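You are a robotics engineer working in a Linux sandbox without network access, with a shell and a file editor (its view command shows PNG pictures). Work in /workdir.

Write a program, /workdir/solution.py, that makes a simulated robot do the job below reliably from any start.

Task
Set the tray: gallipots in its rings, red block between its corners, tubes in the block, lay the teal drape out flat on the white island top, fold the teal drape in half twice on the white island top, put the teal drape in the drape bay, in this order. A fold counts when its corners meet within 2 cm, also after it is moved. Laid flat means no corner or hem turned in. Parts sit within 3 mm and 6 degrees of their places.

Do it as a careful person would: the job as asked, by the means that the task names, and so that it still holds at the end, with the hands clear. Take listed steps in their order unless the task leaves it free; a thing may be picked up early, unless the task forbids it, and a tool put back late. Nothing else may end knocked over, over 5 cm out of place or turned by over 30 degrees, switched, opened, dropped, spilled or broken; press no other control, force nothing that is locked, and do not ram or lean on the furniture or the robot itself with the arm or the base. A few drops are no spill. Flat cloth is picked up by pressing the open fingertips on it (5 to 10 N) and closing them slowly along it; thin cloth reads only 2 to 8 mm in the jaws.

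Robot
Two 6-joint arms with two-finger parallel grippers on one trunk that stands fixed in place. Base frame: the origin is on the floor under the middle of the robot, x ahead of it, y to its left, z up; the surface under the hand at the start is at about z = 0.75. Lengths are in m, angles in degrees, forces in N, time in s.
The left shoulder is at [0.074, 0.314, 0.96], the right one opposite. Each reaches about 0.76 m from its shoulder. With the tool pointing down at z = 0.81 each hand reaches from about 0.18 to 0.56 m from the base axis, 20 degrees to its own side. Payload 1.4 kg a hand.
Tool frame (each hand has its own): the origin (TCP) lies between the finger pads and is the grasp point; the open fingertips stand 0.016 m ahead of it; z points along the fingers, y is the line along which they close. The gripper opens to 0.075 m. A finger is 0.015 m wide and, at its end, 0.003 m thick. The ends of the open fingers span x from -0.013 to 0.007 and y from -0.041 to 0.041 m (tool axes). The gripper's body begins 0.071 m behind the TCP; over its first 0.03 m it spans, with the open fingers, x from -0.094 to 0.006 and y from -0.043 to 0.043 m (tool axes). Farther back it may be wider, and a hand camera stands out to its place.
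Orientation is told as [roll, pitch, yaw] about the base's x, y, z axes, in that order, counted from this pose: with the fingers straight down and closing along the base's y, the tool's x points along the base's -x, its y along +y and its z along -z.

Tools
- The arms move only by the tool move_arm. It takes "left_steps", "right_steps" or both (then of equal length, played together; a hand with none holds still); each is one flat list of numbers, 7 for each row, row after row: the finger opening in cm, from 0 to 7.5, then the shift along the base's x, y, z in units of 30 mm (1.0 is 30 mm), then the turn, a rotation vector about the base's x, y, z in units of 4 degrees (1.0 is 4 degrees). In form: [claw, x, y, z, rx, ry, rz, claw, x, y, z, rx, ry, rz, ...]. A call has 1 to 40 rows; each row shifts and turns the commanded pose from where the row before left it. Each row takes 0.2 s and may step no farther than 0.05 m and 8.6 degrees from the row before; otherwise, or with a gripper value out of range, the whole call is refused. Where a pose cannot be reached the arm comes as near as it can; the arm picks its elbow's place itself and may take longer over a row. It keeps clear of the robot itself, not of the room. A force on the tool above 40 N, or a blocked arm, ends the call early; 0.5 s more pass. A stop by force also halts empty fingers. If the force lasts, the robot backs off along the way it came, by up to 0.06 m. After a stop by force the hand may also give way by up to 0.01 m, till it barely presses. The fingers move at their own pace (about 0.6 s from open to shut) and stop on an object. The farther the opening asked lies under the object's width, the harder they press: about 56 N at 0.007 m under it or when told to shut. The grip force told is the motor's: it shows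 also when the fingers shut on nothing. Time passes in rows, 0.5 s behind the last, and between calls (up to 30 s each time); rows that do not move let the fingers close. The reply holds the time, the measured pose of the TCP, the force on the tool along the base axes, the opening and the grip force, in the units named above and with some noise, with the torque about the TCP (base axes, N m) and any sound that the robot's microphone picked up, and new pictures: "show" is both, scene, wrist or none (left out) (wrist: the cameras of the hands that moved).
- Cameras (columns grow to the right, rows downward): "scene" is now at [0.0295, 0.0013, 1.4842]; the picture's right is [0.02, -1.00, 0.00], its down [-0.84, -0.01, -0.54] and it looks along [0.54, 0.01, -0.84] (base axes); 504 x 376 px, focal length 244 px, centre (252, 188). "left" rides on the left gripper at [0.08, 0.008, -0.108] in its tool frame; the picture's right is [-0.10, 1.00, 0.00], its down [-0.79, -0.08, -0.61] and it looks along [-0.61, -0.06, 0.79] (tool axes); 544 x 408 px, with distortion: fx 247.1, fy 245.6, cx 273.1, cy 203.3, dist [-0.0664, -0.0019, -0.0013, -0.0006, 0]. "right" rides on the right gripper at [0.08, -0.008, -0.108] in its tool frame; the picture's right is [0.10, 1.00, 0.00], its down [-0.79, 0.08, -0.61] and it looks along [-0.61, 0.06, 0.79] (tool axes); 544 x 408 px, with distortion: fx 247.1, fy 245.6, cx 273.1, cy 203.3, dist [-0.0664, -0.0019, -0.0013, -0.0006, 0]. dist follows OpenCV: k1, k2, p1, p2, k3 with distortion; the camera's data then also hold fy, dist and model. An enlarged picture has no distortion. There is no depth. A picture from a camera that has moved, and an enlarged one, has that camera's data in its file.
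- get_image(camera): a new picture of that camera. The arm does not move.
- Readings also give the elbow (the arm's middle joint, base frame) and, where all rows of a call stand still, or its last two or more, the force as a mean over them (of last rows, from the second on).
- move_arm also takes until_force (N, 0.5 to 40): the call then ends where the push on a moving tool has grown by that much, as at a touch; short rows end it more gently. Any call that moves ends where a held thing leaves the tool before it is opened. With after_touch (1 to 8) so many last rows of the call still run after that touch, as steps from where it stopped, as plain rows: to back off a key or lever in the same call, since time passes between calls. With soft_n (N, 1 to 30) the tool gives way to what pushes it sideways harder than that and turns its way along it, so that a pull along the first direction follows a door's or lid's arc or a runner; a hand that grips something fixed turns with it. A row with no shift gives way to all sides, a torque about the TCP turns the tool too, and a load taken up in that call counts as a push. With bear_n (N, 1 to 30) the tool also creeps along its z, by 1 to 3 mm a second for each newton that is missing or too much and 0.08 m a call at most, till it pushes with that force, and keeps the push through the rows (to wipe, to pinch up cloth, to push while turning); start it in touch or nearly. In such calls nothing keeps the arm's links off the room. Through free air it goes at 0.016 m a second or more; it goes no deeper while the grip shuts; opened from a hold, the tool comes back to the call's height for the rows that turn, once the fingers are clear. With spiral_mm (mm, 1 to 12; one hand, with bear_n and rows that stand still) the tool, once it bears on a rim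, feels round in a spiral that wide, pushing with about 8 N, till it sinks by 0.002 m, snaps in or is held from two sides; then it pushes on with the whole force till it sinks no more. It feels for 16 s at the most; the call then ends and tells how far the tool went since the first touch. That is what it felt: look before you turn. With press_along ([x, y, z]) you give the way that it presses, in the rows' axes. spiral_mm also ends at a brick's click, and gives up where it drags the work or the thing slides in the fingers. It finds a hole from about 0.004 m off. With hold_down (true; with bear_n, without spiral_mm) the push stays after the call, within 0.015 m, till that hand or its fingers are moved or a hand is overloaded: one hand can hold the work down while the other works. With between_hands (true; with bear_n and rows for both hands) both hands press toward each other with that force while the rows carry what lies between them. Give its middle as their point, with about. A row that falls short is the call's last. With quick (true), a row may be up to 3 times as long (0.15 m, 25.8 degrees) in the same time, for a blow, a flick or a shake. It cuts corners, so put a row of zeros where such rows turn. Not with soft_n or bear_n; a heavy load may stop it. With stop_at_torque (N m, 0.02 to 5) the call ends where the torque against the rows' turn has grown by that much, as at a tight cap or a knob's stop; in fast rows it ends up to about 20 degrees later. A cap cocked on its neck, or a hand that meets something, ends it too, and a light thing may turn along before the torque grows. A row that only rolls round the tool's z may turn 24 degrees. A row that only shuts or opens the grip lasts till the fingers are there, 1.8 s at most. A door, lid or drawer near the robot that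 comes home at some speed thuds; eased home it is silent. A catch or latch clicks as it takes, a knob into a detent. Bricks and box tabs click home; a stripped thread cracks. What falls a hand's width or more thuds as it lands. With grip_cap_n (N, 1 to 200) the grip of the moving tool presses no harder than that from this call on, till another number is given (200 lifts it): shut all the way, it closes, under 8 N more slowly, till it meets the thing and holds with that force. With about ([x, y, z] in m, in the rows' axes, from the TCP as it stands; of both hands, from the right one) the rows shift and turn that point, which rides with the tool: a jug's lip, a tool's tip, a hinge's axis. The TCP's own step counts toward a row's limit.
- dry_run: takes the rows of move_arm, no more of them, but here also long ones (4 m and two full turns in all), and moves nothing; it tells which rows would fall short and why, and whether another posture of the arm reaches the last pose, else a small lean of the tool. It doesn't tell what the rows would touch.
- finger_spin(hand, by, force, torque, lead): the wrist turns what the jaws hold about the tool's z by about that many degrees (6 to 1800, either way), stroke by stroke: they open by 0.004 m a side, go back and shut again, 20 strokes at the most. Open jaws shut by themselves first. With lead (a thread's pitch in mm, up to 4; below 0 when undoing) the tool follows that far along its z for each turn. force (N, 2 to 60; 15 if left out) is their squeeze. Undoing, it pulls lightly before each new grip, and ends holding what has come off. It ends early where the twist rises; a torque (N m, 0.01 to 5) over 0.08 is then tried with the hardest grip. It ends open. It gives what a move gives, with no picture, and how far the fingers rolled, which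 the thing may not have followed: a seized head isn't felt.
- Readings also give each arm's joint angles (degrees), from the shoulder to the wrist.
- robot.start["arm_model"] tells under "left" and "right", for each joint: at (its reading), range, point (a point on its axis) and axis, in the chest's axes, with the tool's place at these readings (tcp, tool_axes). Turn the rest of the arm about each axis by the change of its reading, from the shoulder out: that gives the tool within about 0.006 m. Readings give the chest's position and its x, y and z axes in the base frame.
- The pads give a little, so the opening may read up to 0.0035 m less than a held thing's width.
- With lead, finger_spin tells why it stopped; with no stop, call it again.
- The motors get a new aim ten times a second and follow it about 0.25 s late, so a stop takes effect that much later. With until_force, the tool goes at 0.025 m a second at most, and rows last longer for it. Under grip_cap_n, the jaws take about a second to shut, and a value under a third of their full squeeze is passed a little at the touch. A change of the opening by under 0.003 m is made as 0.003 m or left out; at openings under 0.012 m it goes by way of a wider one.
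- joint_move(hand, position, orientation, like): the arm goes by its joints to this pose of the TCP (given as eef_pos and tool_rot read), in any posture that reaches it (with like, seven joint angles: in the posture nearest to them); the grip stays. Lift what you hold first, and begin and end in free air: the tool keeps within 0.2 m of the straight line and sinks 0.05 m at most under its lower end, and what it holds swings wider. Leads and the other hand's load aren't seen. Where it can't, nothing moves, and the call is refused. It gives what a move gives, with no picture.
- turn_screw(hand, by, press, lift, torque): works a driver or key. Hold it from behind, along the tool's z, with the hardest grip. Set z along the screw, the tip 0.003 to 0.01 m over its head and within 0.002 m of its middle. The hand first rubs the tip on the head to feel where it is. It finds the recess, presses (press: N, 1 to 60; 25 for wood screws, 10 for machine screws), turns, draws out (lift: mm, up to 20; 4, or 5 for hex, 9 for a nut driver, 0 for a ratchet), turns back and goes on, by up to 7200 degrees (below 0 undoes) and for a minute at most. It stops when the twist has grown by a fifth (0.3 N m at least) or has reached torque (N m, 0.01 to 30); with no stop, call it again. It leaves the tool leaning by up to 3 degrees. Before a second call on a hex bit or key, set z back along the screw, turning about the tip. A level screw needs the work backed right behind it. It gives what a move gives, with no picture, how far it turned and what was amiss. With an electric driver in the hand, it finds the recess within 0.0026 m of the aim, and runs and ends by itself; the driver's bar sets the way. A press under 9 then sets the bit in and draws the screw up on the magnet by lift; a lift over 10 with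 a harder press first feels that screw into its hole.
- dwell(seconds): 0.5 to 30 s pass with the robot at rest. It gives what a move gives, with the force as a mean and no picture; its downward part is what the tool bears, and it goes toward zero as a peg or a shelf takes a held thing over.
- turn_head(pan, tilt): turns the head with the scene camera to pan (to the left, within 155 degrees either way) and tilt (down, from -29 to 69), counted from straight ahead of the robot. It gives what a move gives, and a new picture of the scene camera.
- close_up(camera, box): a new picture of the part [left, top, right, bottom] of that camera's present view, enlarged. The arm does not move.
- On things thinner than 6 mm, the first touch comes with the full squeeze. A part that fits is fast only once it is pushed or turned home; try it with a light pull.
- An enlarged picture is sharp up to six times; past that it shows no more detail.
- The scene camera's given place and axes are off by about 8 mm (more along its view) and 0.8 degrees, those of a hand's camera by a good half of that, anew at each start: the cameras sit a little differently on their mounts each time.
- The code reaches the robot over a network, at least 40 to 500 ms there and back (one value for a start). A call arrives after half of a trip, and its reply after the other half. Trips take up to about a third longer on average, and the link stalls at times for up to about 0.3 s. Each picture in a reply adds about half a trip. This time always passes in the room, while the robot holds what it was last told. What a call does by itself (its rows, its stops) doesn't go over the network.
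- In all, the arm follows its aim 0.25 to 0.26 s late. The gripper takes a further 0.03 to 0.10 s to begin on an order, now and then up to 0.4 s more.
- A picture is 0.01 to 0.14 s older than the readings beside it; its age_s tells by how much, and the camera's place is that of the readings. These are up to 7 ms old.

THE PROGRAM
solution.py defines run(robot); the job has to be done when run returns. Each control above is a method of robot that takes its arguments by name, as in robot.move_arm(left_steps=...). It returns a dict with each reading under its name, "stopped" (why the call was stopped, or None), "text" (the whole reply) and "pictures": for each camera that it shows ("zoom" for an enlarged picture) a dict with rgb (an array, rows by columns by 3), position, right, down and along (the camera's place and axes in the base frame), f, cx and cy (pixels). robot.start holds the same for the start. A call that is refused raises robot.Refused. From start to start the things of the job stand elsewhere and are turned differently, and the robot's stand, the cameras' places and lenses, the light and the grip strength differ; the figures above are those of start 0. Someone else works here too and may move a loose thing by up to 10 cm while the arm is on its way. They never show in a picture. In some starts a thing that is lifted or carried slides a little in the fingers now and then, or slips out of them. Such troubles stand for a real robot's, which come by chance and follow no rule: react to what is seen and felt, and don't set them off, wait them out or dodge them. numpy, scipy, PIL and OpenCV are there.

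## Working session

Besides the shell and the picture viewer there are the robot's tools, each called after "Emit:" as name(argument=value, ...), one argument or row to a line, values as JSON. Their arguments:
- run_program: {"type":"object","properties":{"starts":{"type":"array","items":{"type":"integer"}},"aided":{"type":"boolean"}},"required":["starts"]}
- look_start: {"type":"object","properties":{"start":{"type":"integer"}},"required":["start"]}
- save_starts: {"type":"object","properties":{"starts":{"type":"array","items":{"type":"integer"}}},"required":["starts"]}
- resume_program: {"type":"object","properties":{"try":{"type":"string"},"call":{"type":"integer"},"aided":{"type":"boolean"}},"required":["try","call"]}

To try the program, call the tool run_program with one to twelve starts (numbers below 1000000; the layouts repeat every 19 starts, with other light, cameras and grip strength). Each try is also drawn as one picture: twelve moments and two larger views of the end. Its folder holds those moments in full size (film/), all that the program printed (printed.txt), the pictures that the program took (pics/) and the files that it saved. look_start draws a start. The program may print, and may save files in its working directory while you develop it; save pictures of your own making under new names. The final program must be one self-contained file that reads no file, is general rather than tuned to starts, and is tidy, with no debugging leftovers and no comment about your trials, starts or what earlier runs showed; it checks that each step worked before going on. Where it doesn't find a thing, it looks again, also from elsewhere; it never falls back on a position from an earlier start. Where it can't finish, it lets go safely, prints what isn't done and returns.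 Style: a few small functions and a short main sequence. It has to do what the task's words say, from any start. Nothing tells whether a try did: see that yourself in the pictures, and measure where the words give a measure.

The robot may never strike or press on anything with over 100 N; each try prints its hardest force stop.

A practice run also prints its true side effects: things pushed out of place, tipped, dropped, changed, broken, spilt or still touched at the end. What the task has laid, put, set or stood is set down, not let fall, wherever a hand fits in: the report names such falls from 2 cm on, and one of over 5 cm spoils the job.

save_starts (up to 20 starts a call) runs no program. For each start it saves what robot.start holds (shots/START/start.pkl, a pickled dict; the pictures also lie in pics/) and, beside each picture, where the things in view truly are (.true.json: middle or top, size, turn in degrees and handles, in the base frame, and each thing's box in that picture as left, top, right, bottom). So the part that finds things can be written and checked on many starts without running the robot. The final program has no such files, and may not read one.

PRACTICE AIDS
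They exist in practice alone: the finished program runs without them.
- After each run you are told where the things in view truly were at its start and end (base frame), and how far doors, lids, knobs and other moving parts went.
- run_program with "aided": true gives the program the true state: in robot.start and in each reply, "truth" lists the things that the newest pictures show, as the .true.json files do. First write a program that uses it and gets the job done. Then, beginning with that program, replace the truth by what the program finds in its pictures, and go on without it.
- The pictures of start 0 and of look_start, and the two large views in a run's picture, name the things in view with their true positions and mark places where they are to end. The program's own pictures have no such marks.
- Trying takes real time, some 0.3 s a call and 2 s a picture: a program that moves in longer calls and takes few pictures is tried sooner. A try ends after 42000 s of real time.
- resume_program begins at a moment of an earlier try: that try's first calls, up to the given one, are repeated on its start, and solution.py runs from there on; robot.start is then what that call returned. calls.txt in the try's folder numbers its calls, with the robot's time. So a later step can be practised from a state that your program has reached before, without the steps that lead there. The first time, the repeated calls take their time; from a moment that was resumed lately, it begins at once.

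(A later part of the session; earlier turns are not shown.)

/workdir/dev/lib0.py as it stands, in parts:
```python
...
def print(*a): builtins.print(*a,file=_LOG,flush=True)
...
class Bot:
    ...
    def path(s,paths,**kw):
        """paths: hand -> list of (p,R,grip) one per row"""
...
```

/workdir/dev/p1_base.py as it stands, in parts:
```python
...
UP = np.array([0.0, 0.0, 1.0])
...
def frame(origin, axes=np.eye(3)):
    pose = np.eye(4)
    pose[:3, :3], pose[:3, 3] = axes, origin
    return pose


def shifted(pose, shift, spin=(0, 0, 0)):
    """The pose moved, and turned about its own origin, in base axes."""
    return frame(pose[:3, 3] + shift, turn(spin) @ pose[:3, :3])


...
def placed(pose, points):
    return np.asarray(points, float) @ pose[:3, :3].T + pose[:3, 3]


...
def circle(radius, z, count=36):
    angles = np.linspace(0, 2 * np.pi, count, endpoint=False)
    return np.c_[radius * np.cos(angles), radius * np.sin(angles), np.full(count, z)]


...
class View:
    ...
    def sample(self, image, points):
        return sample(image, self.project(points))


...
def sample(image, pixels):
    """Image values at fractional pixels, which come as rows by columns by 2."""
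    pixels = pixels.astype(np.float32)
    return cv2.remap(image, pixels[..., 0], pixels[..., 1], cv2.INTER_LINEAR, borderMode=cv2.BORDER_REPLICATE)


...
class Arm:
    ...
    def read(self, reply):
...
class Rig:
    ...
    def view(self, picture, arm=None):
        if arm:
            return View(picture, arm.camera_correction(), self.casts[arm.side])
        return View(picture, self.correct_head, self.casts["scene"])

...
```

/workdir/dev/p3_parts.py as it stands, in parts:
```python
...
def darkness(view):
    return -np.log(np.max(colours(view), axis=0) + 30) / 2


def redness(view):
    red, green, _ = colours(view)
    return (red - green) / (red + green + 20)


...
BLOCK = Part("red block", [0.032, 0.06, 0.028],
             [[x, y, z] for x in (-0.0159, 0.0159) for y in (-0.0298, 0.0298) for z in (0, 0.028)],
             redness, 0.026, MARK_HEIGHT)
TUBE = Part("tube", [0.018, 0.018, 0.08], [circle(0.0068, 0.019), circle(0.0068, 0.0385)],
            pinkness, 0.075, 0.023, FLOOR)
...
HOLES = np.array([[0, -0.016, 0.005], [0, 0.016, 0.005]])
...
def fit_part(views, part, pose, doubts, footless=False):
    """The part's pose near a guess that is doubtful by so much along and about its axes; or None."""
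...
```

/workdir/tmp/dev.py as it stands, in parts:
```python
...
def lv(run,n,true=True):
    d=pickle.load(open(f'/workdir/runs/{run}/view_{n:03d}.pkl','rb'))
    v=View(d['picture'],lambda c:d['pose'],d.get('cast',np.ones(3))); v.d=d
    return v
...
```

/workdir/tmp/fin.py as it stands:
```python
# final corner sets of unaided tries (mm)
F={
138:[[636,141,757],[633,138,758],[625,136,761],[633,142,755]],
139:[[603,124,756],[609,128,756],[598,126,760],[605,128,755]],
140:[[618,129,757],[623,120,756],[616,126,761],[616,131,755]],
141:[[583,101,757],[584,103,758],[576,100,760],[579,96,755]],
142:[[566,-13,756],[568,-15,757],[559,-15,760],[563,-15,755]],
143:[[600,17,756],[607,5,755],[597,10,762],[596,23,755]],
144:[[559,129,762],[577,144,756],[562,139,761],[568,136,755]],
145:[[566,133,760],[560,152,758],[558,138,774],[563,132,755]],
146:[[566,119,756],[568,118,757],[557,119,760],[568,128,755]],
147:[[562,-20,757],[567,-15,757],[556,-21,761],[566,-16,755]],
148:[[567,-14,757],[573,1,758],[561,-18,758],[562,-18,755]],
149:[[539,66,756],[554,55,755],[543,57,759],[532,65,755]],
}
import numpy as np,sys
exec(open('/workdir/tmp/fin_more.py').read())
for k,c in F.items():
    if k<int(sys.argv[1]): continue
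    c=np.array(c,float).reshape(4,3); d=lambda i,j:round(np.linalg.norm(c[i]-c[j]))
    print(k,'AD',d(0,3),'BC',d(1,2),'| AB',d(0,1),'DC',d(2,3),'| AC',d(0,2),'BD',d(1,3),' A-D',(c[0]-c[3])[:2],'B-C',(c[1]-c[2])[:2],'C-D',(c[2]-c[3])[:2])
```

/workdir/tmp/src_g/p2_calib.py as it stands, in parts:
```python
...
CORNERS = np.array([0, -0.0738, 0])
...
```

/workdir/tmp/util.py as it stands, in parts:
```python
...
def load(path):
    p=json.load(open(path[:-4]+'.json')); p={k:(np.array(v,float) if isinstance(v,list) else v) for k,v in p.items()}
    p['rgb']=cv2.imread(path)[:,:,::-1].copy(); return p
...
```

Emit:
run_program(
  starts=[272,3,9,11],
  aided=true,
)

```text
start 272: the program ran to its end; ended at 725 s after 485 calls; force stops 0; side effects: none; picture: runs/176_start272/film.png
truly, at the start (base frame, m): steel gallipot middle [0.335, 0.45, 0.765], turned -66.0 degrees; steel gallipot middle [0.407, 0.444, 0.765], turned -100.0 degrees; red tube block middle [0.478, 0.443, 0.764], turned -91.0 degrees; flushing tube middle [0.542, 0.437, 0.794], turned -93.0 degrees; flushing tube middle [0.586, 0.435, 0.794], turned -93.0 degrees; teal drape middle [0.432, -0.176, 0.756], its own corners [[0.348, -0.021, 0.751], [0.283, -0.368, 0.751], [0.497, -0.309, 0.751], [0.562, 0.022, 0.751]], 48% lying open; white island top top [0.525, -0.115, 0.75], turned -90.0 degrees; drape bay top [0.536, 0.23, 0.754], turned -90.0 degrees; transfer tray middle [0.478, 0.23, 0.76], turned -90.0 degrees; island labels drawer middle [0.41, 0.165, 0.617], slid to 0.0 (shut 0.0, open 0.361); white tube stand middle [0.564, 0.436, 0.763], turned -93.0 degrees
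truly, at the end (base frame, m): steel gallipot middle [0.351, 0.248, 0.769], turned -100.0 degrees; steel gallipot middle [0.35, 0.318, 0.769], turned -121.0 degrees; red tube block middle [0.35, 0.156, 0.768], turned -90.0 degrees; flushing tube middle [0.35, 0.172, 0.799], turned -72.0 degrees; flushing tube middle [0.349, 0.14, 0.799], turned -155.0 degrees; teal drape middle [0.432, -0.176, 0.756], its own corners [[0.348, -0.021, 0.751], [0.283, -0.368, 0.751], [0.497, -0.309, 0.751], [0.562, 0.022, 0.751]], 48% lying open; white island top top [0.525, -0.115, 0.75], turned -90.0 degrees; drape bay top [0.536, 0.23, 0.754], turned -90.0 degrees; yellow carry incubator lid middle [0.379, -0.855, 0.913], turned to -0.0 degrees (shut 0.0, open 95.0); island denuding drawer middle [0.41, -0.445, 0.617], slid to 0.0 (shut 0.0, open 0.361); yellow carry incubator middle [0.39, -0.855, 0.838], turned 90.0 degrees; white tube stand middle [0.561, 0.432, 0.763], turned -89.0 degrees
truly, parts that move: island labels drawer slides from 0 (shut) to 361 (open) mm: 0 at the start, 0 to 0 on the way, 0 at the end; yellow carry incubator lid turns from 0 (shut) to 95 (open) degrees: -0 at the start, -0 to -0 on the way, -0 at the end; island denuding drawer slides from 0 (shut) to 361 (open) mm: 0 at the start, 0 to 0 on the way, 0 at the end; island tissue drawer slides from 0 (shut) to 361 (open) mm: 0 at the start, 0 to 0 on the way, 0 at the end; island fourth cable flap turns from 0 (shut) to 95 (open) degrees: -0 at the start, -0 to -0 on the way, -0 at the end

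start 3: the program ran to its end; ended at 537 s after 336 calls; force stops 0; side effects: et tube0 on the floor; picture: runs/176_start3/film.png
truly, at the start (base frame, m): steel gallipot middle [0.314, 0.423, 0.765], turned 122.0 degrees; steel gallipot middle [0.399, 0.449, 0.765], turned -63.0 degrees; red tube block middle [0.531, 0.421, 0.764], turned -99.0 degrees; flushing tube middle [0.629, 0.447, 0.794], turned -86.0 degrees; flushing tube middle [0.673, 0.45, 0.794], turned -86.0 degrees; teal drape middle [0.429, -0.178, 0.756], its own corners [[0.363, -0.015, 0.751], [0.259, -0.352, 0.751], [0.479, -0.318, 0.751], [0.58, 0.004, 0.751]], 47% lying open; white island top top [0.525, -0.115, 0.75], turned -90.0 degrees; drape bay top [0.536, 0.23, 0.754], turned -90.0 degrees; transfer tray middle [0.478, 0.23, 0.76], turned -90.0 degrees; island labels drawer middle [0.41, 0.165, 0.617], slid to 0.0 (shut 0.0, open 0.361)
truly, at the end (base frame, m): steel gallipot middle [0.351, 0.248, 0.769], turned 97.0 degrees; steel gallipot middle [0.35, 0.318, 0.769], turned -87.0 degrees; red tube block middle [0.35, 0.155, 0.768], turned -91.0 degrees; flushing tube middle [0.349, 0.139, 0.799], turned -149.0 degrees; teal drape middle [0.429, -0.178, 0.756], its own corners [[0.363, -0.015, 0.751], [0.259, -0.352, 0.751], [0.479, -0.318, 0.751], [0.58, 0.004, 0.751]], 47% lying open; white island top top [0.525, -0.115, 0.75], turned -90.0 degrees; drape bay top [0.536, 0.23, 0.754], turned -90.0 degrees; yellow carry incubator lid middle [0.379, -0.855, 0.913], turned to -0.0 degrees (shut 0.0, open 95.0); yellow carry incubator middle [0.39, -0.855, 0.838], turned 90.0 degrees; island denuding drawer middle [0.41, -0.445, 0.617], slid to 0.0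 (shut 0.0, open 0.361); transfer tray middle [0.478, 0.23, 0.76], turned -90.0 degrees; yellow carry incubator latch middle [0.497, -0.855, 0.933], turned to 0.0 degrees (shut 0.0, open 90.0)
truly, parts that move: island labels drawer slides from 0 (shut) to 361 (open) mm: 0 at the start, 0 to 0 on the way, 0 at the end; yellow carry incubator lid turns from 0 (shut) to 95 (open) degrees: -0 at the start, -0 to -0 on the way, -0 at the end; island denuding drawer slides from 0 (shut) to 361 (open) mm: 0 at the start, 0 to 0 on the way, 0 at the end; island tissue drawer slides from 0 (shut) to 361 (open) mm: 0 at the start, 0 to 0 on the way, 0 at the end; yellow carry incubator latch turns from 0 (shut) to 90 (open) degrees: 0 at the start, 0 to 0 on the way, 0 at the end
Stopped because no free tube was found. Not done: set the tray.

start 9: the program ran to its end; ended at 425 s after 385 calls; force stops 0; side effects: none; picture: runs/176_start9/film.png
truly, at the start (base frame, m): steel gallipot middle [0.295, 0.306, 0.765], turned -78.0 degrees; steel gallipot middle [0.361, 0.283, 0.765], turned -91.0 degrees; red tube block middle [0.435, 0.279, 0.764], turned -99.0 degrees; flushing tube middle [0.529, 0.255, 0.794], turned -75.0 degrees; flushing tube middle [0.571, 0.266, 0.794], turned -75.0 degrees; teal drape middle [0.462, -0.344, 0.756], its own corners [[0.314, -0.248, 0.751], [0.423, -0.584, 0.751], [0.583, -0.43, 0.751], [0.482, -0.108, 0.751]], 48% lying open; white island top top [0.475, -0.265, 0.75], turned -90.0 degrees; drape bay top [0.486, 0.08, 0.754], turned -90.0 degrees; transfer tray middle [0.428, 0.08, 0.76], turned -90.0 degrees; island labels drawer middle [0.36, 0.015, 0.617], slid to 0.0 (shut 0.0, open 0.361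); white tube stand middle [0.55, 0.261, 0.763], turned -75.0 degrees
truly, at the end (base frame, m): steel gallipot middle [0.299, 0.169, 0.769], turned -63.0 degrees; steel gallipot middle [0.3, 0.099, 0.769], turned -64.0 degrees; red tube block middle [0.298, 0.005, 0.771], turned -89.0 degrees; flushing tube middle [0.306, -0.011, 0.801], turned -122.0 degrees; flushing tube middle [0.306, 0.022, 0.801], turned -122.0 degrees; teal drape middle [0.462, -0.344, 0.756], its own corners [[0.314, -0.248, 0.751], [0.423, -0.584, 0.751], [0.583, -0.43, 0.751], [0.482, -0.108, 0.751]], 48% lying open; white island top top [0.475, -0.265, 0.75], turned -90.0 degrees; drape bay top [0.486, 0.08, 0.754], turned -90.0 degrees; island denuding drawer middle [0.36, -0.595, 0.617], slid to 0.0 (shut 0.0, open 0.361)
truly, parts that move: island labels drawer slides from 0 (shut) to 361 (open) mm: 0 at the start, 0 to 0 on the way, 0 at the end; island denuding drawer slides from 0 (shut) to 361 (open) mm: 0 at the start, 0 to 0 on the way, 0 at the end; island tissue drawer slides from 0 (shut) to 361 (open) mm: 0 at the start, 0 to 0 on the way, 0 at the end; island fourth cable flap turns from 0 (shut) to 95 (open) degrees: -0 at the start, -0 to -0 on the way, -0 at the end

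start 11: the program ran to its end; ended at 539 s after 504 calls; force stops 0; side effects: et tube0 on the floor; picture: runs/176_start11/film.png
truly, at the start (base frame, m): steel gallipot middle [0.26, 0.421, 0.765], turned 161.0 degrees; steel gallipot middle [0.35, 0.411, 0.765], turned -94.0 degrees; red tube block middle [0.465, 0.419, 0.764], turned 109.0 degrees; flushing tube middle [0.581, 0.422, 0.794], turned -111.0 degrees; flushing tube middle [0.623, 0.407, 0.794], turned -111.0 degrees; teal drape middle [0.469, -0.171, 0.756], its own corners [[0.376, -0.021, 0.751], [0.332, -0.371, 0.751], [0.543, -0.3, 0.751], [0.587, 0.035, 0.751]], 47% lying open; white island top top [0.475, -0.115, 0.75], turned -90.0 degrees; drape bay top [0.486, 0.23, 0.754], turned -90.0 degrees; transfer tray middle [0.428, 0.23, 0.76], turned -90.0 degrees; white tube stand middle [0.602, 0.414, 0.763], turned -111.0 degrees; island labels drawer middle [0.36, 0.165, 0.617], slid to 0.0 (shut 0.0, open 0.361)
truly, at the end (base frame, m): steel gallipot middle [0.299, 0.318, 0.769], turned 136.0 degrees; steel gallipot middle [0.299, 0.248, 0.769], turned -99.0 degrees; red tube block middle [0.298, 0.155, 0.771], turned 90.0 degrees; flushing tube middle [0.378, 0.116, 0.771], turned -155.0 degrees; teal drape middle [0.469, -0.171, 0.756], its own corners [[0.376, -0.021, 0.751], [0.332, -0.371, 0.751], [0.543, -0.3, 0.751], [0.587, 0.035, 0.751]], 47% lying open; white island top top [0.475, -0.115, 0.75], turned -90.0 degrees; drape bay top [0.486, 0.23, 0.754], turned -90.0 degrees; yellow carry incubator lid middle [0.329, -0.855, 0.913], turned to -0.0 degrees (shut 0.0, open 95.0); island denuding drawer middle [0.36, -0.445, 0.617], slid to 0.0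 (shut 0.0, open 0.361); yellow carry incubator middle [0.34, -0.855, 0.838], turned 90.0 degrees; transfer tray middle [0.428, 0.23, 0.76], turned -90.0 degrees; yellow carry incubator latch middle [0.447, -0.855, 0.933], turned to 0.0 degrees (shut 0.0, open 90.0)
truly, parts that move: island labels drawer slides from 0 (shut) to 361 (open) mm: 0 at the start, 0 to 0 on the way, 0 at the end; island denuding drawer slides from 0 (shut) to 361 (open) mm: 0 at the start, 0 to 0 on the way, 0 at the end; yellow carry incubator lid turns from 0 (shut) to 95 (open) degrees: -0 at the start, -0 to -0 on the way, -0 at the end; yellow carry incubator latch turns from 0 (shut) to 90 (open) degrees: 0 at the start, 0 to 0 on the way, 0 at the end; island tissue drawer slides from 0 (shut) to 361 (open) mm: 0 at the start, 0 to 0 on the way, 0 at the end; island fourth cable flap turns from 0 (shut) to 95 (open) degrees: -0 at the start, -0 to -0 on the way, -0 at the end
Stopped because a place is out of the left arm's reach. Not done: set the tray.
```

```bash
cd /workdir && for s in 272 3 9 11; do echo == $s; grep -E "NOTE key (TIP|ASIDE|set|SLIPPED|nudge|fallen)|NOTE sits|FAILED" runs/176_start$s/log.txt | cut -c1-220; done
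```

```text
== 272
NOTE key TIP 0 38 -20 [([329, 446, 799], 20), ([407, 444, 765], 0)]
NOTE key ASIDE 85 [([482, 275, 769], 0), ([407, 444, 765], 0)]
NOTE key SLIPPED the gallipot does not go into its place as it is held
NOTE sits [ 0.5 -0.5 -0.5 -0.8 -1.1 -0.3]
NOTE key set 0 121
NOTE key SLIPPED the gallipot is not where it was seen
NOTE key TIP 1 150 -21 [([351, 248, 769], 0), ([309, 401, 797], 21)]
NOTE sits [-0.7 -0.5  0.2 -2.3 -1.4  0.3]
NOTE key set 1 189
NOTE key TIP 2 208 -24 [([466, 441, 795], 24)]
NOTE sits [-0.6 -6.9 -0.  -2.8 12.2  5.1]
NOTE key nudge
NOTE sits [-6.6 -8.   0.  -5.9  4.4  5.5]
NOTE sits [-0.3  0.1 -0.1 -0.6  0.4  0.1]
NOTE key set 2 267
NOTE key TIP 3 284 -29 [([509, 442, 776], 119), ([587, 435, 794], 0)]
NOTE key SLIPPED the tube is not in the fingers
NOTE sits tube 0.5497357
NOTE sits tube 0.5200953
NOTE key set 3 338
NOTE key SLIPPED the tube is not where it was seen
NOTE sits tube 0.63688636
NOTE sits tube 0.35719883
NOTE key set 4 484
== 3
NOTE key TIP 0 37 15 [([312, 424, 793], 15), ([399, 449, 765], 0)]
NOTE key ASIDE 86 [([467, 277, 773], 13), ([399, 449, 765], 0)]
NOTE key SLIPPED the gallipot does not go into its place as it is held
NOTE sits [ 0.5 -0.5 -0.6 -0.8 -2.  -0.1]
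NOTE key set 0 121
NOTE key TIP 1 138 -28 [([351, 248, 769], 0), ([387, 448, 792], 28)]
NOTE sits [-0.3 -0.4  0.  -2.8 -0.5 -0.6]
NOTE key set 1 189
NOTE key TIP 2 208 -22 [([515, 422, 792], 21)]
NOTE key ASIDE 212 [([429, 426, 776], 20)]
NOTE key SLIPPED the red block was held too awkwardly for its place
NOTE key SLIPPED the red block is not in the fingers
NOTE sits [ 0.7 -0.1 -0.1 -1.   0.7 -0.3]
NOTE key set 2 266
NOTE key TIP 3 284 -19 [([2181, 1355, 9], 89), ([673, 450, 794], 0)]
NOTE key SLIPPED the tube is not in the fingers
NOTE sits tube 0.4635238
NOTE sits tube 0.44626242
NOTE key set 3 324
NOTE FAILED Failed('no free tube was found') [('run', 2133), ('attempt', 2121), ('set_tray', 1321), ('set_part', 2285), ('set_part', 1299), ('choose_part', 983)]
== 9
NOTE key TIP 0 39 20 [([295, 306, 765], 0), ([370, 284, 798], 20)]
NOTE key ASIDE 91 [([295, 306, 765], 0), ([438, 127, 774], 18)]
NOTE key SLIPPED the gallipot does not go into its place as it is held
NOTE sits [-0.6  0.7 -0.1 -0.7 -1.6  0. ]
NOTE key set 0 125
NOTE key TIP 1 141 19 [([297, 307, 793], 18), ([300, 99, 769], 0)]
NOTE key ASIDE 204 [([426, 127, 772], 10), ([300, 99, 769], 0)]
NOTE key SLIPPED the gallipot does not go into its place as it is held
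NOTE sits [-0.4  0.7 -0.2 -1.2 -0.8 -0.4]
NOTE key set 1 240
NOTE key TIP 2 256 -17 [([424, 283, 791], 18)]
NOTE sits [-0.6  1.4  0.  -1.8 -0.2 -1.3]
NOTE key set 2 275
NOTE key TIP 3 295 -16 [([520, 257, 837], 15), ([571, 266, 794], 0)]
NOTE sits tube 0.48269555
NOTE sits tube 0.32972923
NOTE key set 3 331
NOTE sits tube 0.37376523
NOTE sits tube 0.32765168
NOTE key set 4 384
== 11
NOTE key TIP 0 37 -29 [([260, 421, 765], 0), ([343, 410, 794], 29)]
NOTE key ASIDE 87 [([260, 421, 765], 0), ([425, 276, 776], 30)]
NOTE key SLIPPED the gallipot does not go into its place as it is held
NOTE sits [-1.1 -0.2 -0.5 -0.5 -1.8 -0.4]
NOTE key set 0 129
NOTE key TIP 1 145 18 [([263, 423, 795], 17), ([299, 248, 769], 0)]
NOTE key ASIDE 200 [([428, 280, 771], 8), ([299, 248, 769], 0)]
NOTE key SLIPPED the gallipot does not go into its place as it is held
NOTE sits [-0.8  0.1 -0.4 -0.5 -0.9  0.5]
NOTE key set 1 239
NOTE key TIP 2 256 -17 [([461, 418, 791], 17)]
NOTE sits [-0.2 -1.2  0.6  2.4  1.2  1.6]
NOTE key set 2 280
NOTE key TIP 3 297 -24 [([276, 731, 9], 89), ([622, 407, 794], 0)]
NOTE key SLIPPED the tube is not in the fingers
NOTE FAILED Failed("a place is out of the left arm's reach") [('run', 2133), ('attempt', 2121), ('set_tray', 1321), ('set_part', 2285), ('set_part', 1308), ('put', 1238), ('move', 441), ('aims', 315)]
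```

```bash
cd /workdir && for s in 9 11 272; do echo == $s; awk '/NOTE key TIP 2/{p=1} p{print} /NOTE key set 2/{p=0}' runs/176_start$s/log.txt | grep -E "^NOTE" | cut -c1-160 | head -40; done; grep -n "MARK_HEIGHT\b" dev/p1_base.py dev/p2_calib.py | head -3; grep -n "^CORNERS" dev/*.py
```

```text
== 9
NOTE key TIP 2 256 -17 [([424, 283, 791], 18)]
NOTE key holes 257 0.44
NOTE place 259 [-0.3  1.8  0. ]
NOTE part [30] [-3.7 -0.2  1.6 -0.1  0.3  0.5]
NOTE    true-est [-1.7 -0.5  3.2] tilt 16
NOTE creep 4 [ 4.1 -3.7  9. ]
NOTE place 266 [ 0.2 -0.6  0.3]
NOTE part [30] [-0.5  0.3  0.9  0.3  0.5  0.1]
NOTE    true-est [-1.9 -0.   2.5] tilt 16
NOTE creep 0 [ 3.4 -2.8  9.6]
NOTE sink [-0.3  0.7  2.4]
NOTE sink [-0.4  0.5  1.4]
NOTE place 272 [0. 0. 0.]
NOTE part [24] [-0.5  0.5  0.1 -1.8 -0.2 -1.3]
NOTE    true-est [-2.7 -0.9  2.9] tilt 12
NOTE sits [-0.6  1.4  0.  -1.8 -0.2 -1.3]
NOTE key set 2 275
== 11
NOTE key TIP 2 256 -17 [([461, 418, 791], 17)]
NOTE key holes 257 0.16
NOTE place 259 [0. 0. 0.]
NOTE part [31] [-2.   0.8  5.   0.2  1.7 -0.1]
NOTE    true-est [-1.1  0.7  2.7] tilt 16
NOTE creep 4 [ 5.9 -3.6  9.5]
NOTE place 266 [ 0.1 -0.3 -0.6]
NOTE part [27] [-0.7 -0.4  0.7  0.3  0.7 -0. ]
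NOTE    true-est [-0.8 -0.1  2.2] tilt 15
NOTE creep 5 [ 6.3 -2.9 10.7]
NOTE sink [-0.6  0.6  2.6]
NOTE sink [-0.8  0.2  1.6]
NOTE place 277 [-0.7  0.  -0.5]
NOTE part [31] [-1.4 -0.   0.1  2.6  1.3  1.4]
NOTE    true-est [-1.8  0.6  2.4] tilt 12
NOTE sits [-0.2 -1.2  0.6  2.4  1.2  1.6]
NOTE key set 2 280
== 272
NOTE key TIP 2 208 -24 [([466, 441, 795], 24)]
NOTE key holes 209 0.5
NOTE place 211 [ 0.7 -0.5 -0.3]
NOTE part [23] [ 0.7  0.2 -3.7 -0.1 -0.  -0.1]
NOTE    true-est [-8.8 -2.5 11.9] tilt 24
NOTE creep 5 [ 3.6 -1.8  6.6]
NOTE place 219 [-0.7  0.7 -0. ]
NOTE part [-4] None
NOTE    true-est [-9.5 -1.3 11.3] tilt 24
NOTE creep 0 [ 4.2 -2.5  6.6]
NOTE sink [-2.4  1.4 -0. ]
NOTE sink [ 2.3 -0.6  0. ]
NOTE place 225 [0. 0. 0.]
NOTE part [35] [-6.4 -8.5  0.7 -2.8 12.2  5.1]
NOTE    true-est [-4.7  0.6  4.7] tilt 17
NOTE sits [-0.6 -6.9 -0.  -2.8 12.2  5.1]
NOTE key nudge
NOTE place 232 [1.3 1.2 0. ]
NOTE part [39] [-7.3 -9.9  0.3 -5.7  4.6  5.7]
NOTE    true-est [-3.6  1.4  3.9] tilt 8
NOTE sits [-6.6 -8.   0.  -5.9  4.4  5.5]
NOTE survey [2, 1, 2]
NOTE see red block 239 [34] [334.8 150.5 764. ]
NOTE see red block 241 [26] [336.  149.7 759.6]
NOTE see red block 245 [11] [338.  150.4 757.4]
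NOTE width 0.0611 lean 0.0 J3 112.0
NOTE key holes 248 0.88
NOTE place 250 [ 0.7  1.7 -0.4]
NOTE part [36] [-0.  -2.3 -0.4 -0.6  1.3 -0.6]
NOTE    true-est [ 0.2 -0.1  0.2] tilt 7
NOTE creep 5 [ 4.2 -2.   8. ]
NOTE place 258 [ 0.1 -0.4  0.2]
NOTE part [20] [ 0.2  0.2  0.  -0.6  1.1 -0.4]
NOTE    true-est [-0.7  0.4  0.1] tilt 6
NOTE creep 0 [ 4.2 -1.4  7.8]
NOTE sink [-0.3  0.5  2.2]
NOTE sink [-0.1  0.7  1.1]
NOTE place 264 [-0.2  0.   0.2]
NOTE part [58] [-0.7 -0.1  0.1 -0.4  0.4  0.1]
NOTE    true-est [0.1 0.  0.1] tilt 0
dev/p2_calib.py:60:MARK_HEIGHT = 0.006
dev/p2_calib.py:69:    flare = 0.0016 * np.maximum(0, 2 * z / MARK_HEIGHT - 1)
dev/p2_calib.py:80:    return np.min([marks_distance(meet_level(camera[:3, 3], rays, z)) for z in np.linspace(0, MARK_HEIGHT, 5)], axis=0)
dev/p2_calib.py:59:CORNERS = np.array([0, -0.0738, 0])
```

```bash
cd /workdir && cat tmp/fstat.py; python3 tmp/fstat.py 184 | tail -30; python3 tmp/fin.py 232 | tail -50
```

```text
import sys; lo=int(sys.argv[1]); sys.argv=['x','9999']
exec(open('/workdir/tmp/fin.py').read())
K=[k for k in F if k>=lo]; C=np.array([np.array(F[k],float).reshape(4,3) for k in K])
for n,(i,j) in dict(AD=(0,3),BC=(1,2),BA=(1,0),CD=(2,3),CA=(2,0),BD=(1,3)).items():
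    d=(C[:,i]-C[:,j]); m=np.median(d,0); s=1.48*np.median(abs(d-m),0); r=np.linalg.norm(d,axis=1)
    print(n,m,s.round(1),'over20',[k for k,x in zip(K,r) if x>20],'over16',(r>16).sum(),'of',len(K))
AD [ 2. -1.  2.] [4.4 4.4 0. ] over20 [] over16 1 of 67
BC [10.  2. -3.] [3.  4.4 1.5] over20 [231, 247] over16 10 of 67
BA [4. 2. 1.] [4.4 5.9 1.5] over20 [240, 247, 258, 260, 269] over16 8 of 67
CD [-5.  1.  5.] [4.4 7.4 0. ] over20 [231, 240, 252, 258] over16 13 of 67
CA [-7.  1.  3.] [4.4 5.9 1.5] over20 [216, 231, 240] over16 7 of 67
BD [5. 1. 3.] [5.9 8.9 0. ] over20 [227, 240, 242, 250, 258, 269, 271] over16 13 of 67
232 AD 2 BC 14 | AB 15 DC 5 | AC 4 BD 15  A-D [-1.  0.] B-C [10.  9.] C-D [-2.  3.]
233 AD 4 BC 14 | AB 5 DC 12 | AC 14 BD 9  A-D [3. 3.] B-C [14.  2.] C-D [-10.   5.]
234 AD 3 BC 7 | AB 3 DC 12 | AC 11 BD 5  A-D [0. 0.] B-C [7. 1.] C-D [-10.  -2.]
235 AD 2 BC 10 | AB 3 DC 9 | AC 9 BD 5  A-D [2. 0.] B-C [9. 0.] C-D [-5.  0.]
236 AD 4 BC 15 | AB 9 DC 9 | AC 11 BD 11  A-D [3. 0.] B-C [15.  3.] C-D [-7.  4.]
237 AD 6 BC 16 | AB 7 DC 15 | AC 9 BD 1  A-D [-5. -4.] B-C [14.  5.] C-D [-13.  -5.]
238 AD 7 BC 9 | AB 2 DC 9 | AC 11 BD 8  A-D [ 7. -1.] B-C [ 6. -6.] C-D [1. 7.]
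239 AD 6 BC 13 | AB 8 DC 16 | AC 11 BD 10  A-D [-4. -4.] B-C [13.  0.] C-D [-12. -10.]
240 AD 7 BC 11 | AB 37 DC 35 | AC 32 BD 41  A-D [ 5. -1.] B-C [ 9. -4.] C-D [28. 21.]
241 AD 2 BC 10 | AB 6 DC 9 | AC 8 BD 6  A-D [-1. -1.] B-C [10.  2.] C-D [-6. -6.]
242 AD 17 BC 5 | AB 4 DC 18 | AC 5 BD 21  A-D [10. 14.] B-C [4. 2.] C-D [ 7. 16.]
243 AD 7 BC 9 | AB 6 DC 15 | AC 15 BD 9  A-D [3. 6.] B-C [9. 0.] C-D [-11.   8.]
245 AD 5 BC 16 | AB 15 DC 11 | AC 7 BD 12  A-D [-3. -2.] B-C [13.  8.] C-D [-6.  1.]
246 AD 5 BC 11 | AB 14 DC 6 | AC 9 BD 10  A-D [ 0. -5.] B-C [10.  3.] C-D [-2.  3.]
247 AD 9 BC 22 | AB 24 DC 8 | AC 4 BD 15  A-D [-6. -6.] B-C [18. 12.] C-D [-5. -4.]
248 AD 3 BC 10 | AB 6 DC 6 | AC 6 BD 7  A-D [ 2. -1.] B-C [9. 3.] C-D [-3.  1.]
250 AD 11 BC 6 | AB 10 DC 18 | AC 7 BD 21  A-D [8. 8.] B-C [5. 0.] C-D [11. 14.]
252 AD 9 BC 14 | AB 1 DC 20 | AC 14 BD 10  A-D [0. 9.] B-C [13. -4.] C-D [-13.  14.]
253 AD 7 BC 14 | AB 4 DC 7 | AC 11 BD 11  A-D [ 6. -3.] B-C [12. -6.] C-D [-2.  4.]
254 AD 7 BC 9 | AB 8 DC 10 | AC 15 BD 5  A-D [6. 2.] B-C [8. 1.] C-D [-7. -5.]
255 AD 5 BC 10 | AB 5 DC 9 | AC 7 BD 10  A-D [ 3. -4.] B-C [10.  1.] C-D [-3. -7.]
256 AD 5 BC 14 | AB 16 DC 9 | AC 6 BD 16  A-D [-1. -1.] B-C [10. 10.] C-D [-4.  3.]
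257 AD 9 BC 8 | AB 8 DC 17 | AC 9 BD 17  A-D [-1. -9.] B-C [ 7. -2.] C-D [ -6. -15.]
258 AD 11 BC 19 | AB 31 DC 21 | AC 19 BD 36  A-D [5. 4.] B-C [15. 12.] C-D [-2. 21.]
259 AD 4 BC 13 | AB 8 DC 10 | AC 8 BD 11  A-D [ 1. -3.] B-C [13.  0.] C-D [-5. -7.]
260 AD 9 BC 11 | AB 21 DC 7 | AC 13 BD 16  A-D [-4. -8.] B-C [10. -2.] C-D [6. 1.]
261 AD 5 BC 13 | AB 4 DC 10 | AC 14 BD 7  A-D [5. 1.] B-C [12.  3.] C-D [-7. -6.]
262 AD 5 BC 10 | AB 3 DC 9 | AC 9 BD 9  A-D [0. 5.] B-C [7. 7.] C-D [-8.  1.]
263 AD 8 BC 11 | AB 2 DC 7 | AC 12 BD 8  A-D [ 7. -3.] B-C [ 8. -7.] C-D [-2.  3.]
264 AD 6 BC 12 | AB 4 DC 10 | AC 9 BD 6  A-D [ 0. -6.] B-C [12.  0.] C-D [-8. -4.]
265 AD 7 BC 16 | AB 13 DC 12 | AC 7 BD 6  A-D [-4. -6.] B-C [12. 10.] C-D [-10.  -5.]
266 AD 7 BC 12 | AB 4 DC 8 | AC 14 BD 7  A-D [6. 4.] B-C [12.  2.] C-D [-6. -1.]
267 AD 9 BC 10 | AB 10 DC 14 | AC 16 BD 14  A-D [8. 3.] B-C [10.  1.] C-D [-5. 12.]
268 AD 8 BC 11 | AB 2 DC 7 | AC 11 BD 9  A-D [8. 1.] B-C [10. -2.] C-D [-2.  2.]
269 AD 13 BC 17 | AB 20 DC 18 | AC 7 BD 31  A-D [ 0. 11.] B-C [12. 12.] C-D [-3. 17.]
270 AD 10 BC 8 | AB 8 DC 7 | AC 11 BD 12  A-D [9. 4.] B-C [8. 2.] C-D [ 3. -5.]
271 AD 5 BC 14 | AB 19 DC 11 | AC 13 BD 20  A-D [ 4. -2.] B-C [14.  3.] C-D [ 1. 10.]
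273 AD 4 BC 8 | AB 2 DC 7 | AC 7 BD 6  A-D [ 1. -3.] B-C [ 6. -5.] C-D [-4.  0.]
274 AD 3 BC 13 | AB 2 DC 9 | AC 11 BD 5  A-D [2. 2.] B-C [12.  2.] C-D [-8.  1.]
275 AD 8 BC 11 | AB 8 DC 19 | AC 19 BD 8  A-D [ 3. -5.] B-C [10.  4.] C-D [-15.  -7.]
276 AD 3 BC 10 | AB 5 DC 11 | AC 8 BD 6  A-D [-2. -1.] B-C [10. -2.] C-D [-9. -2.]
277 AD 9 BC 13 | AB 8 DC 15 | AC 7 BD 14  A-D [-5. -8.] B-C [11. -4.] C-D [-10. -10.]
278 AD 5 BC 11 | AB 4 DC 12 | AC 8 BD 3  A-D [-3. -2.] B-C [10.  3.] C-D [-11.  -2.]
279 AD 6 BC 12 | AB 10 DC 7 | AC 5 BD 10  A-D [-1. -5.] B-C [12. -1.] C-D [-3. -2.]
```

```bash
cd /workdir && ls tmp/*.py | head -100 | tr '\n' ' '; echo; cat tmp/vm.py; grep -n "class View" -A42 dev/p1_base.py; ls -d runs/17[0-36]_* runs/16[7-9]_* | tr '\n' ' '
```

```text
tmp/a1.py tmp/a10.py tmp/a2.py tmp/a3.py tmp/a4.py tmp/a5.py tmp/a6.py tmp/a7.py tmp/a8.py tmp/a9.py tmp/c1.py tmp/cal1.py tmp/caps.py tmp/cov.py tmp/dev.py tmp/du.py tmp/du2.py tmp/e.py tmp/e1.py tmp/ed.py tmp/edit.py tmp/f1.py tmp/f2.py tmp/f3.py tmp/f4.py tmp/fake.py tmp/fin.py tmp/fin_more.py tmp/final_a.py tmp/final_b.py tmp/final_c.py tmp/final_d.py tmp/final_e.py tmp/final_f.py tmp/final_g.py tmp/final_h.py tmp/fl.py tmp/fp.py tmp/fq.py tmp/fr.py tmp/frc.py tmp/fs.py tmp/fstat.py tmp/g.py tmp/g1.py tmp/g2.py tmp/g3.py tmp/gb.py tmp/gb2.py tmp/gb3.py tmp/geo.py tmp/geo2.py tmp/geo3.py tmp/geo4.py tmp/geo5.py tmp/gr.py tmp/gr2.py tmp/hem.py tmp/id1.py tmp/id2.py tmp/jaw.py tmp/jm.py tmp/k1.py tmp/k2.py tmp/k3.py tmp/k4.py tmp/kin.py tmp/lat.py tmp/layer.py tmp/lip.py tmp/m1.py tmp/m2.py tmp/marks.py tmp/mont.py tmp/notch.py tmp/p1.py tmp/p3_old.py tmp/p3_w38.py tmp/p3_w40a.py tmp/p4_w37.py tmp/p4_w38.py tmp/p5_036.py tmp/p5_065.py tmp/p5_070.py tmp/p5_075.py tmp/p5_078.py tmp/p5_081.py tmp/p5_081b.py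 tmp/p5_106.py tmp/p5_112.py tmp/p5_116.py tmp/p5_127.py tmp/p5_131.py tmp/p5_137.py tmp/p5_140.py tmp/p5_144.py tmp/p5_before_merge.py tmp/p5_old.py tmp/p5_w33.py tmp/p5_w34.py 
# vm.py cols scale run:n run:n ... (n may be 'z' for all scene zooms after call 24, 'last')
exec(open('/workdir/tmp/dev.py').read())
cols,sc=int(sys.argv[1]),float(sys.argv[2]); ims=[]
for a in sys.argv[3:]:
    run,ns=a.split(':'); run=glob.glob(f'/workdir/runs/{run.replace("_","_start")}')[0].split('/')[-1]
    for n in ns.split(','):
        V=views(run)
        if n=='z': L=[k for k in V if k>24 and lv(run,k).d['side'] is None and lv(run,k).lens[0,0]>300]
        elif n=='w': L=[k for k in V if k>24 and lv(run,k).d['side']]
        elif n[0]=='-': L=[V[int(n)]]
        else: L=[int(n)]
        for k in L:
            im=cv2.resize(bgr(lv(run,k)),None,fx=sc,fy=sc,interpolation=cv2.INTER_AREA); cv2.putText(im,f'{a.split(":")[0]}#{k}',(3,12),0,0.42,(0,0,255)); ims.append(im)
tile(ims,cols)
104:class View:
105-    """A picture with its camera: `told` is the camera's pose as read, `pose` the corrected one."""
106-
107-    def __init__(self, picture, correct, cast):
108-        axes = np.stack([picture["right"], picture["down"], picture["along"]], axis=1)
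109-        self.told = frame(picture["position"], Rotation.from_matrix(axes).as_matrix())
110-        self.correct = correct
111-        self.refresh()
112-        self.lens = np.array([[picture["f"], 0, picture["cx"] - 0.5],
113-                              [0, picture.get("fy", picture["f"]), picture["cy"] - 0.5], [0, 0, 1]])
114-        self.dist = np.array(picture.get("dist", np.zeros(5)), float)
115-        self.rgb = (picture["rgb"] / cast).astype(np.float32)
116-        self.size = np.array(self.rgb.shape[1::-1])
117-
118-    def refresh(self):
119-        self.pose = self.correct(self.told)
120-
121-    @property
122-    def origin(self):
123-        return self.pose[:3, 3]
124-
125-    def project(self, points):
126-        local = placed(np.linalg.inv(self.pose), points)
127-        flat = local[..., :2] / np.maximum(local[..., 2:], 1e-3)
128-        x, y = np.moveaxis(np.clip(flat, -1.6, 1.6), -1, 0)
129-        k1, k2, p1, p2, k3 = self.dist
130-        r2 = x * x + y * y
131-        k = 1 + r2 * (k1 + r2 * (k2 + r2 * k3))
132-        bent = [x * k + 2 * p1 * x * y + p2 * (r2 + 2 * x * x), y * k + 2 * p2 * x * y + p1 * (r2 + 2 * y * y)]
133-        return np.stack(bent, axis=-1) * self.lens.diagonal()[:2] + self.lens[:2, 2]
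134-
135-    def local_rays(self, pixels):
136-        pixels = np.asarray(pixels, float).reshape(-1, 1, 2)
137-        if not len(pixels):
138-            return np.zeros((0, 3))
139-        flat = cv2.undistortPointsIter(pixels, self.lens, self.dist, None, None, (3, 20, 1e-6))[:, 0]
140-        return np.c_[flat, np.ones(len(flat))]
141-
142-    def rays(self, pixels):
143-        return self.local_rays(pixels) @ self.pose[:3, :3].T
144-
145-    def on_level(self, pixels, z):
146-        return meet_level(self.origin, self.rays(pixels), z)
runs/167_start220 runs/167_start221 runs/167_start222 runs/167_start223 runs/167_start224 runs/167_start225 runs/167_start226 runs/167_start227 runs/167_start228 runs/167_start229 runs/167_start230 runs/167_start231 runs/168_start210 runs/168_start231 runs/169_start231 runs/170_start232 runs/170_start233 runs/170_start234 runs/170_start235 runs/170_start236 runs/170_start237 runs/170_start238 runs/170_start239 runs/170_start240 runs/170_start241 runs/170_start242 runs/170_start243 runs/171_start244 runs/171_start245 runs/171_start246 runs/171_start247 runs/171_start248 runs/171_start249 runs/171_start250 runs/171_start251 runs/171_start252 runs/171_start253 runs/171_start254 runs/171_start255 runs/172_start237 runs/172_start239 runs/172_start244 runs/172_start249 runs/172_start250 runs/172_start251 runs/173_start237 runs/173_start239 runs/173_start244 runs/173_start249 runs/173_start250 runs/173_start251 runs/176_start11 runs/176_start272 runs/176_start3 runs/176_start9 
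```

```bash
cd /workdir && cat tmp/dev.py && python3 tmp/vm.py 3 0.8 176_9:266,272 176_11:277 176_272:225,232,264
```

```text
import sys,glob,pickle,numpy as np,cv2
np.set_printoptions(precision=4,suppress=True,linewidth=200)
src=''.join(open(f).read() for f in sorted(glob.glob('/workdir/dev/p[0-9]_*.py')))
exec(compile(src,'sol','exec'),globals())
def lv(run,n,true=True):
    d=pickle.load(open(f'/workdir/runs/{run}/view_{n:03d}.pkl','rb'))
    v=View(d['picture'],lambda c:d['pose'],d.get('cast',np.ones(3))); v.d=d
    return v
def bgr(v): return np.clip(v.rgb[...,::-1],0,255).astype(np.uint8).copy()
def tile(ims,cols,out='/workdir/tmp/m.png'):
    h=max(i.shape[0] for i in ims); w=max(i.shape[1] for i in ims); rows=-(-len(ims)//cols)
    M=np.zeros((rows*h,cols*w,3),np.uint8)
    for k,im in enumerate(ims):
        if im.ndim==2: im=np.dstack([im]*3)
        r,c=divmod(k,cols); M[r*h:r*h+im.shape[0],c*w:c*w+im.shape[1]]=im
    cv2.imwrite(out,M)
def dots(im,px,col=(0,0,255),sc=1,r=0):
    for p in np.reshape(px,(-1,2)):
        q=(p+0.5)*sc-0.5
        if r: cv2.circle(im,(int(round(q[0])),int(round(q[1]))),r,col,1)
        elif 0<=round(q[1])<im.shape[0] and 0<=round(q[0])<im.shape[1]: im[int(round(q[1])),int(round(q[0]))]=col
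    return im

def mkarm(d):
    d=dict(obstacles=np.zeros((0,4)))|d
    a=Arm.__new__(Arm); a.__dict__.update(d); return a
def arm_of(v): return mkarm(v.d['state'][0 if v.d['side']=='left' else 1])
def views(run): return sorted(int(f.split('_')[-1][:-4]) for f in glob.glob(f'/workdir/runs/{run}/view_*.pkl'))
```

View /workdir/tmp/m.png

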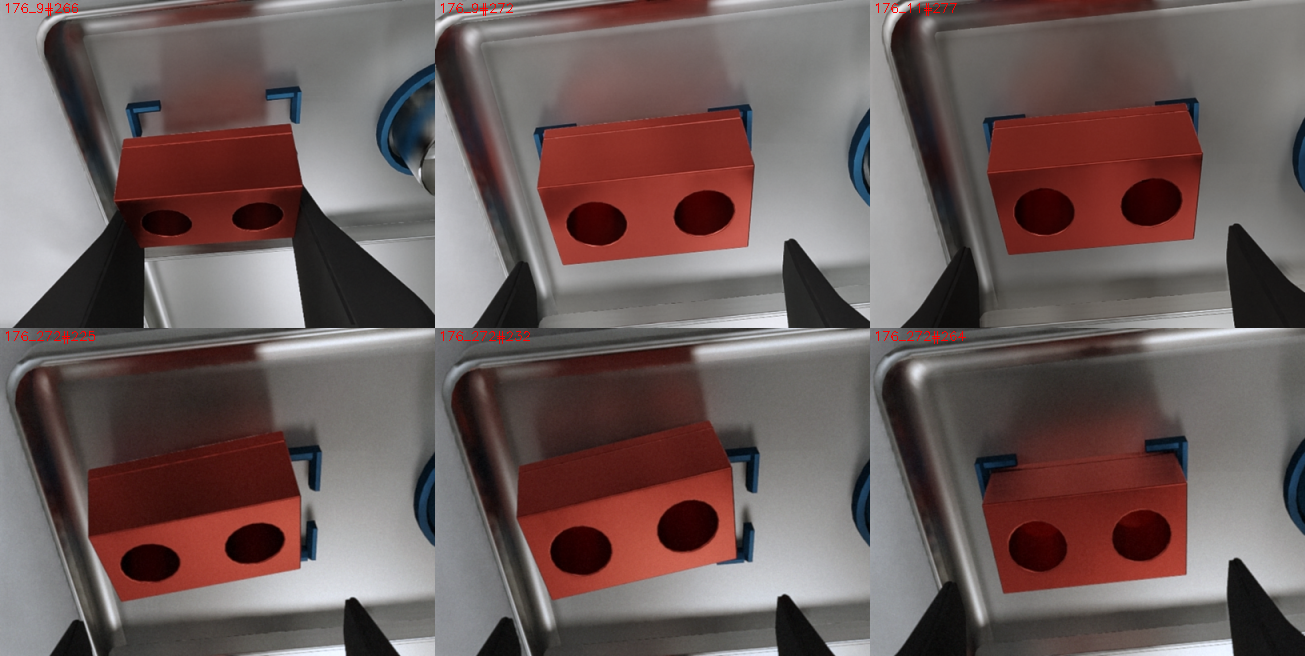

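```bash
cd /workdir && cat > tmp/roll.py <<'EOF'
exec(open('/workdir/tmp/dev.py').read())
import re,os
def log(*a): pass
def quality(s): pass
def roll_of(view, pose):
    tint, middle = darkness(view) + redness(view), frame(UP * BLOCK.size[2] / 2)
    def contrast(roll):
        rolled = pose @ shifted(middle, 0, [0, roll, 0]) @ np.linalg.inv(middle)
        inner, outer = (view.sample(tint, placed(rolled, HOLES[:, None] + circle(radius, TUBE.sunk))) for radius in (0.008, 0.010))
        return np.mean(inner - outer)
    rolls=np.linspace(-0.6,0.6,41); c=[contrast(r) for r in rolls]
    return np.degrees(rolls[np.argmax(c)]).round(), np.max(c).round(2), np.round(c[20],2)
runs=[r.split('/')[-2] for r in sorted(glob.glob('runs/1[4-7]*/part2.pkl'))]
print(len(runs))
for run in runs[-60:]:
    L=[l for l in open(f'runs/{run}/log.txt')]
    try: a=[i for i,l in enumerate(L) if l.startswith('DUMP part1')][0]; b=[i for i,l in enumerate(L) if l.startswith('DUMP part2')][0]
    except IndexError: continue
    tray=pickle.load(open(f'runs/{run}/part2.pkl','rb'))['tray']; out=[]
    for i in range(a,b):
        if L[i].startswith('NOTE place'): n=int(L[i].split()[2])
        if 'true-est' in L[i]: tilt=L[i].split()[-1]
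        if L[i].startswith('NOTE sits ['):
            if not os.path.exists(f'runs/{run}/view_{n:03d}.pkl'): continue
            v=lv(run,n); p=fit_part([v],BLOCK,tray@frame(CORNERS),[0.004, 0.004, 0.0002, 0.1, 0.1, 0.1],True)
            out.append((n,tilt if 'tilt' in dir() else '?',None if p is None else [float(x) for x in roll_of(v,p)]))
    print(run,[(n,t,None if r is None else np.round(r,2).tolist()) for n,t,r in out])
EOF
time python3 tmp/roll.py
```

```text
57
154_start181 [(106, '0', [-2.0, 0.24, 0.24])]
154_start183 [(108, '0', [0.0, 0.36, 0.36])]
154_start185 [(156, '7', [0.0, 0.4, 0.4]), (189, '0', [-2.0, 0.36, 0.36])]
154_start187 [(200, '7', [0.0, 0.36, 0.36]), (207, '7', [2.0, 0.28, 0.26]), (214, '8', [2.0, 0.32, 0.3]), (242, '6', [0.0, 0.26, 0.26]), (249, '6', [2.0, 0.36, 0.36]), (256, '0', [0.0, 0.36, 0.36])]
154_start189 [(134, '0', [3.0, 0.36, 0.33])]
154_start191 [(121, '0', [-2.0, 0.36, 0.36])]
156_start181 [(120, '0', [2.0, 0.57, 0.56])]
156_start182 [(143, '0', [0.0, 0.41, 0.41])]
156_start183 [(122, '0', [3.0, 0.4, 0.39])]
156_start184 [(106, '0', [2.0, 0.41, 0.4])]
156_start185 [(113, '0', [2.0, 0.54, 0.53])]
156_start186 [(115, '0', [2.0, 0.62, 0.6])]
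156_start187 [(119, '0', [2.0, 0.53, 0.52])]
156_start188 [(111, '0', [2.0, 0.62, 0.61])]
156_start191 [(120, '0', [2.0, 0.44, 0.44])]
156_start193 [(121, '0', [2.0, 0.32, 0.31])]
156_start194 [(117, '0', [3.0, 0.74, 0.6])]
156_start195 [(119, '0', [2.0, 0.51, 0.5])]
157_start157 [(112, '0', [2.0, 0.41, 0.4])]
157_start164 [(114, '0', [3.0, 0.42, 0.4])]
157_start168 [(116, '0', [2.0, 0.33, 0.32]), (123, '0', [2.0, 0.32, 0.32])]
157_start173 [(119, '0', [2.0, 0.6, 0.59])]
157_start182 [(112, '0', [2.0, 0.39, 0.39])]
157_start186 [(125, '0', [2.0, 0.63, 0.62])]
157_start187 [(122, '0', [2.0, 0.52, 0.51])]
157_start188 [(115, '0', [2.0, 0.63, 0.61])]
157_start191 [(111, '0', [0.0, 0.39, 0.39])]
157_start193 [(153, '90', [-9.0, 0.0, -0.0])]
157_start194 [(124, '0', [3.0, 0.74, 0.6])]
161_start151 [(165, '0', [2.0, 0.44, 0.42])]
161_start157 [(121, '0', [2.0, 0.41, 0.39])]
161_start160 [(111, '0', [2.0, 0.51, 0.5])]
161_start164 [(123, '0', [3.0, 0.32, 0.31])]
161_start168 [(117, '0', [-3.0, 0.32, 0.32])]
161_start173 [(119, '0', [2.0, 0.6, 0.59])]
161_start179 [(116, '0', [2.0, 0.52, 0.51])]
161_start181 [(123, '0', [2.0, 0.57, 0.56])]
161_start187 [(129, '0', [2.0, 0.49, 0.47])]
161_start188 [(117, '0', [2.0, 0.61, 0.6])]
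161_start191 [(110, '0', [0.0, 0.41, 0.41])]
161_start193 [(119, '0', [2.0, 0.3, 0.29])]
172_start237 [(107, '0', [2.0, 0.38, 0.37])]
172_start239 [(141, '0', [2.0, 0.32, 0.31])]
172_start244 [(129, '0', [2.0, 0.41, 0.4]), (136, '0', [2.0, 0.4, 0.39]), (143, '0', [2.0, 0.39, 0.39]), (150, '0', [2.0, 0.38, 0.37])]
172_start249 [(121, '0', [2.0, 0.52, 0.51])]
172_start250 [(126, '0', [2.0, 0.34, 0.34])]
172_start251 [(122, '0', [5.0, 0.77, 0.57])]
173_start237 [(115, '0', [2.0, 0.38, 0.37])]
173_start239 [(124, '0', [2.0, 0.33, 0.33])]
173_start244 [(164, '0', [2.0, 0.44, 0.43])]
173_start249 [(125, '0', [2.0, 0.53, 0.53])]
173_start250 [(129, '0', [-3.0, 0.28, 0.27])]
173_start251 [(116, '0', [2.0, 0.77, 0.77])]
176_start11 [(277, '12', [9.0, 0.46, 0.27])]
176_start272 [(225, '17', [5.0, 0.46, 0.33]), (232, '8', [0.0, 0.53, 0.53]), (264, '0', [2.0, 0.53, 0.51])]
176_start3 [(263, '0', [2.0, 0.26, 0.25])]
176_start9 [(272, '12', [9.0, 0.51, 0.28])]
real	0m3.673s
user	0m3.500s
sys	0m0.072s
```

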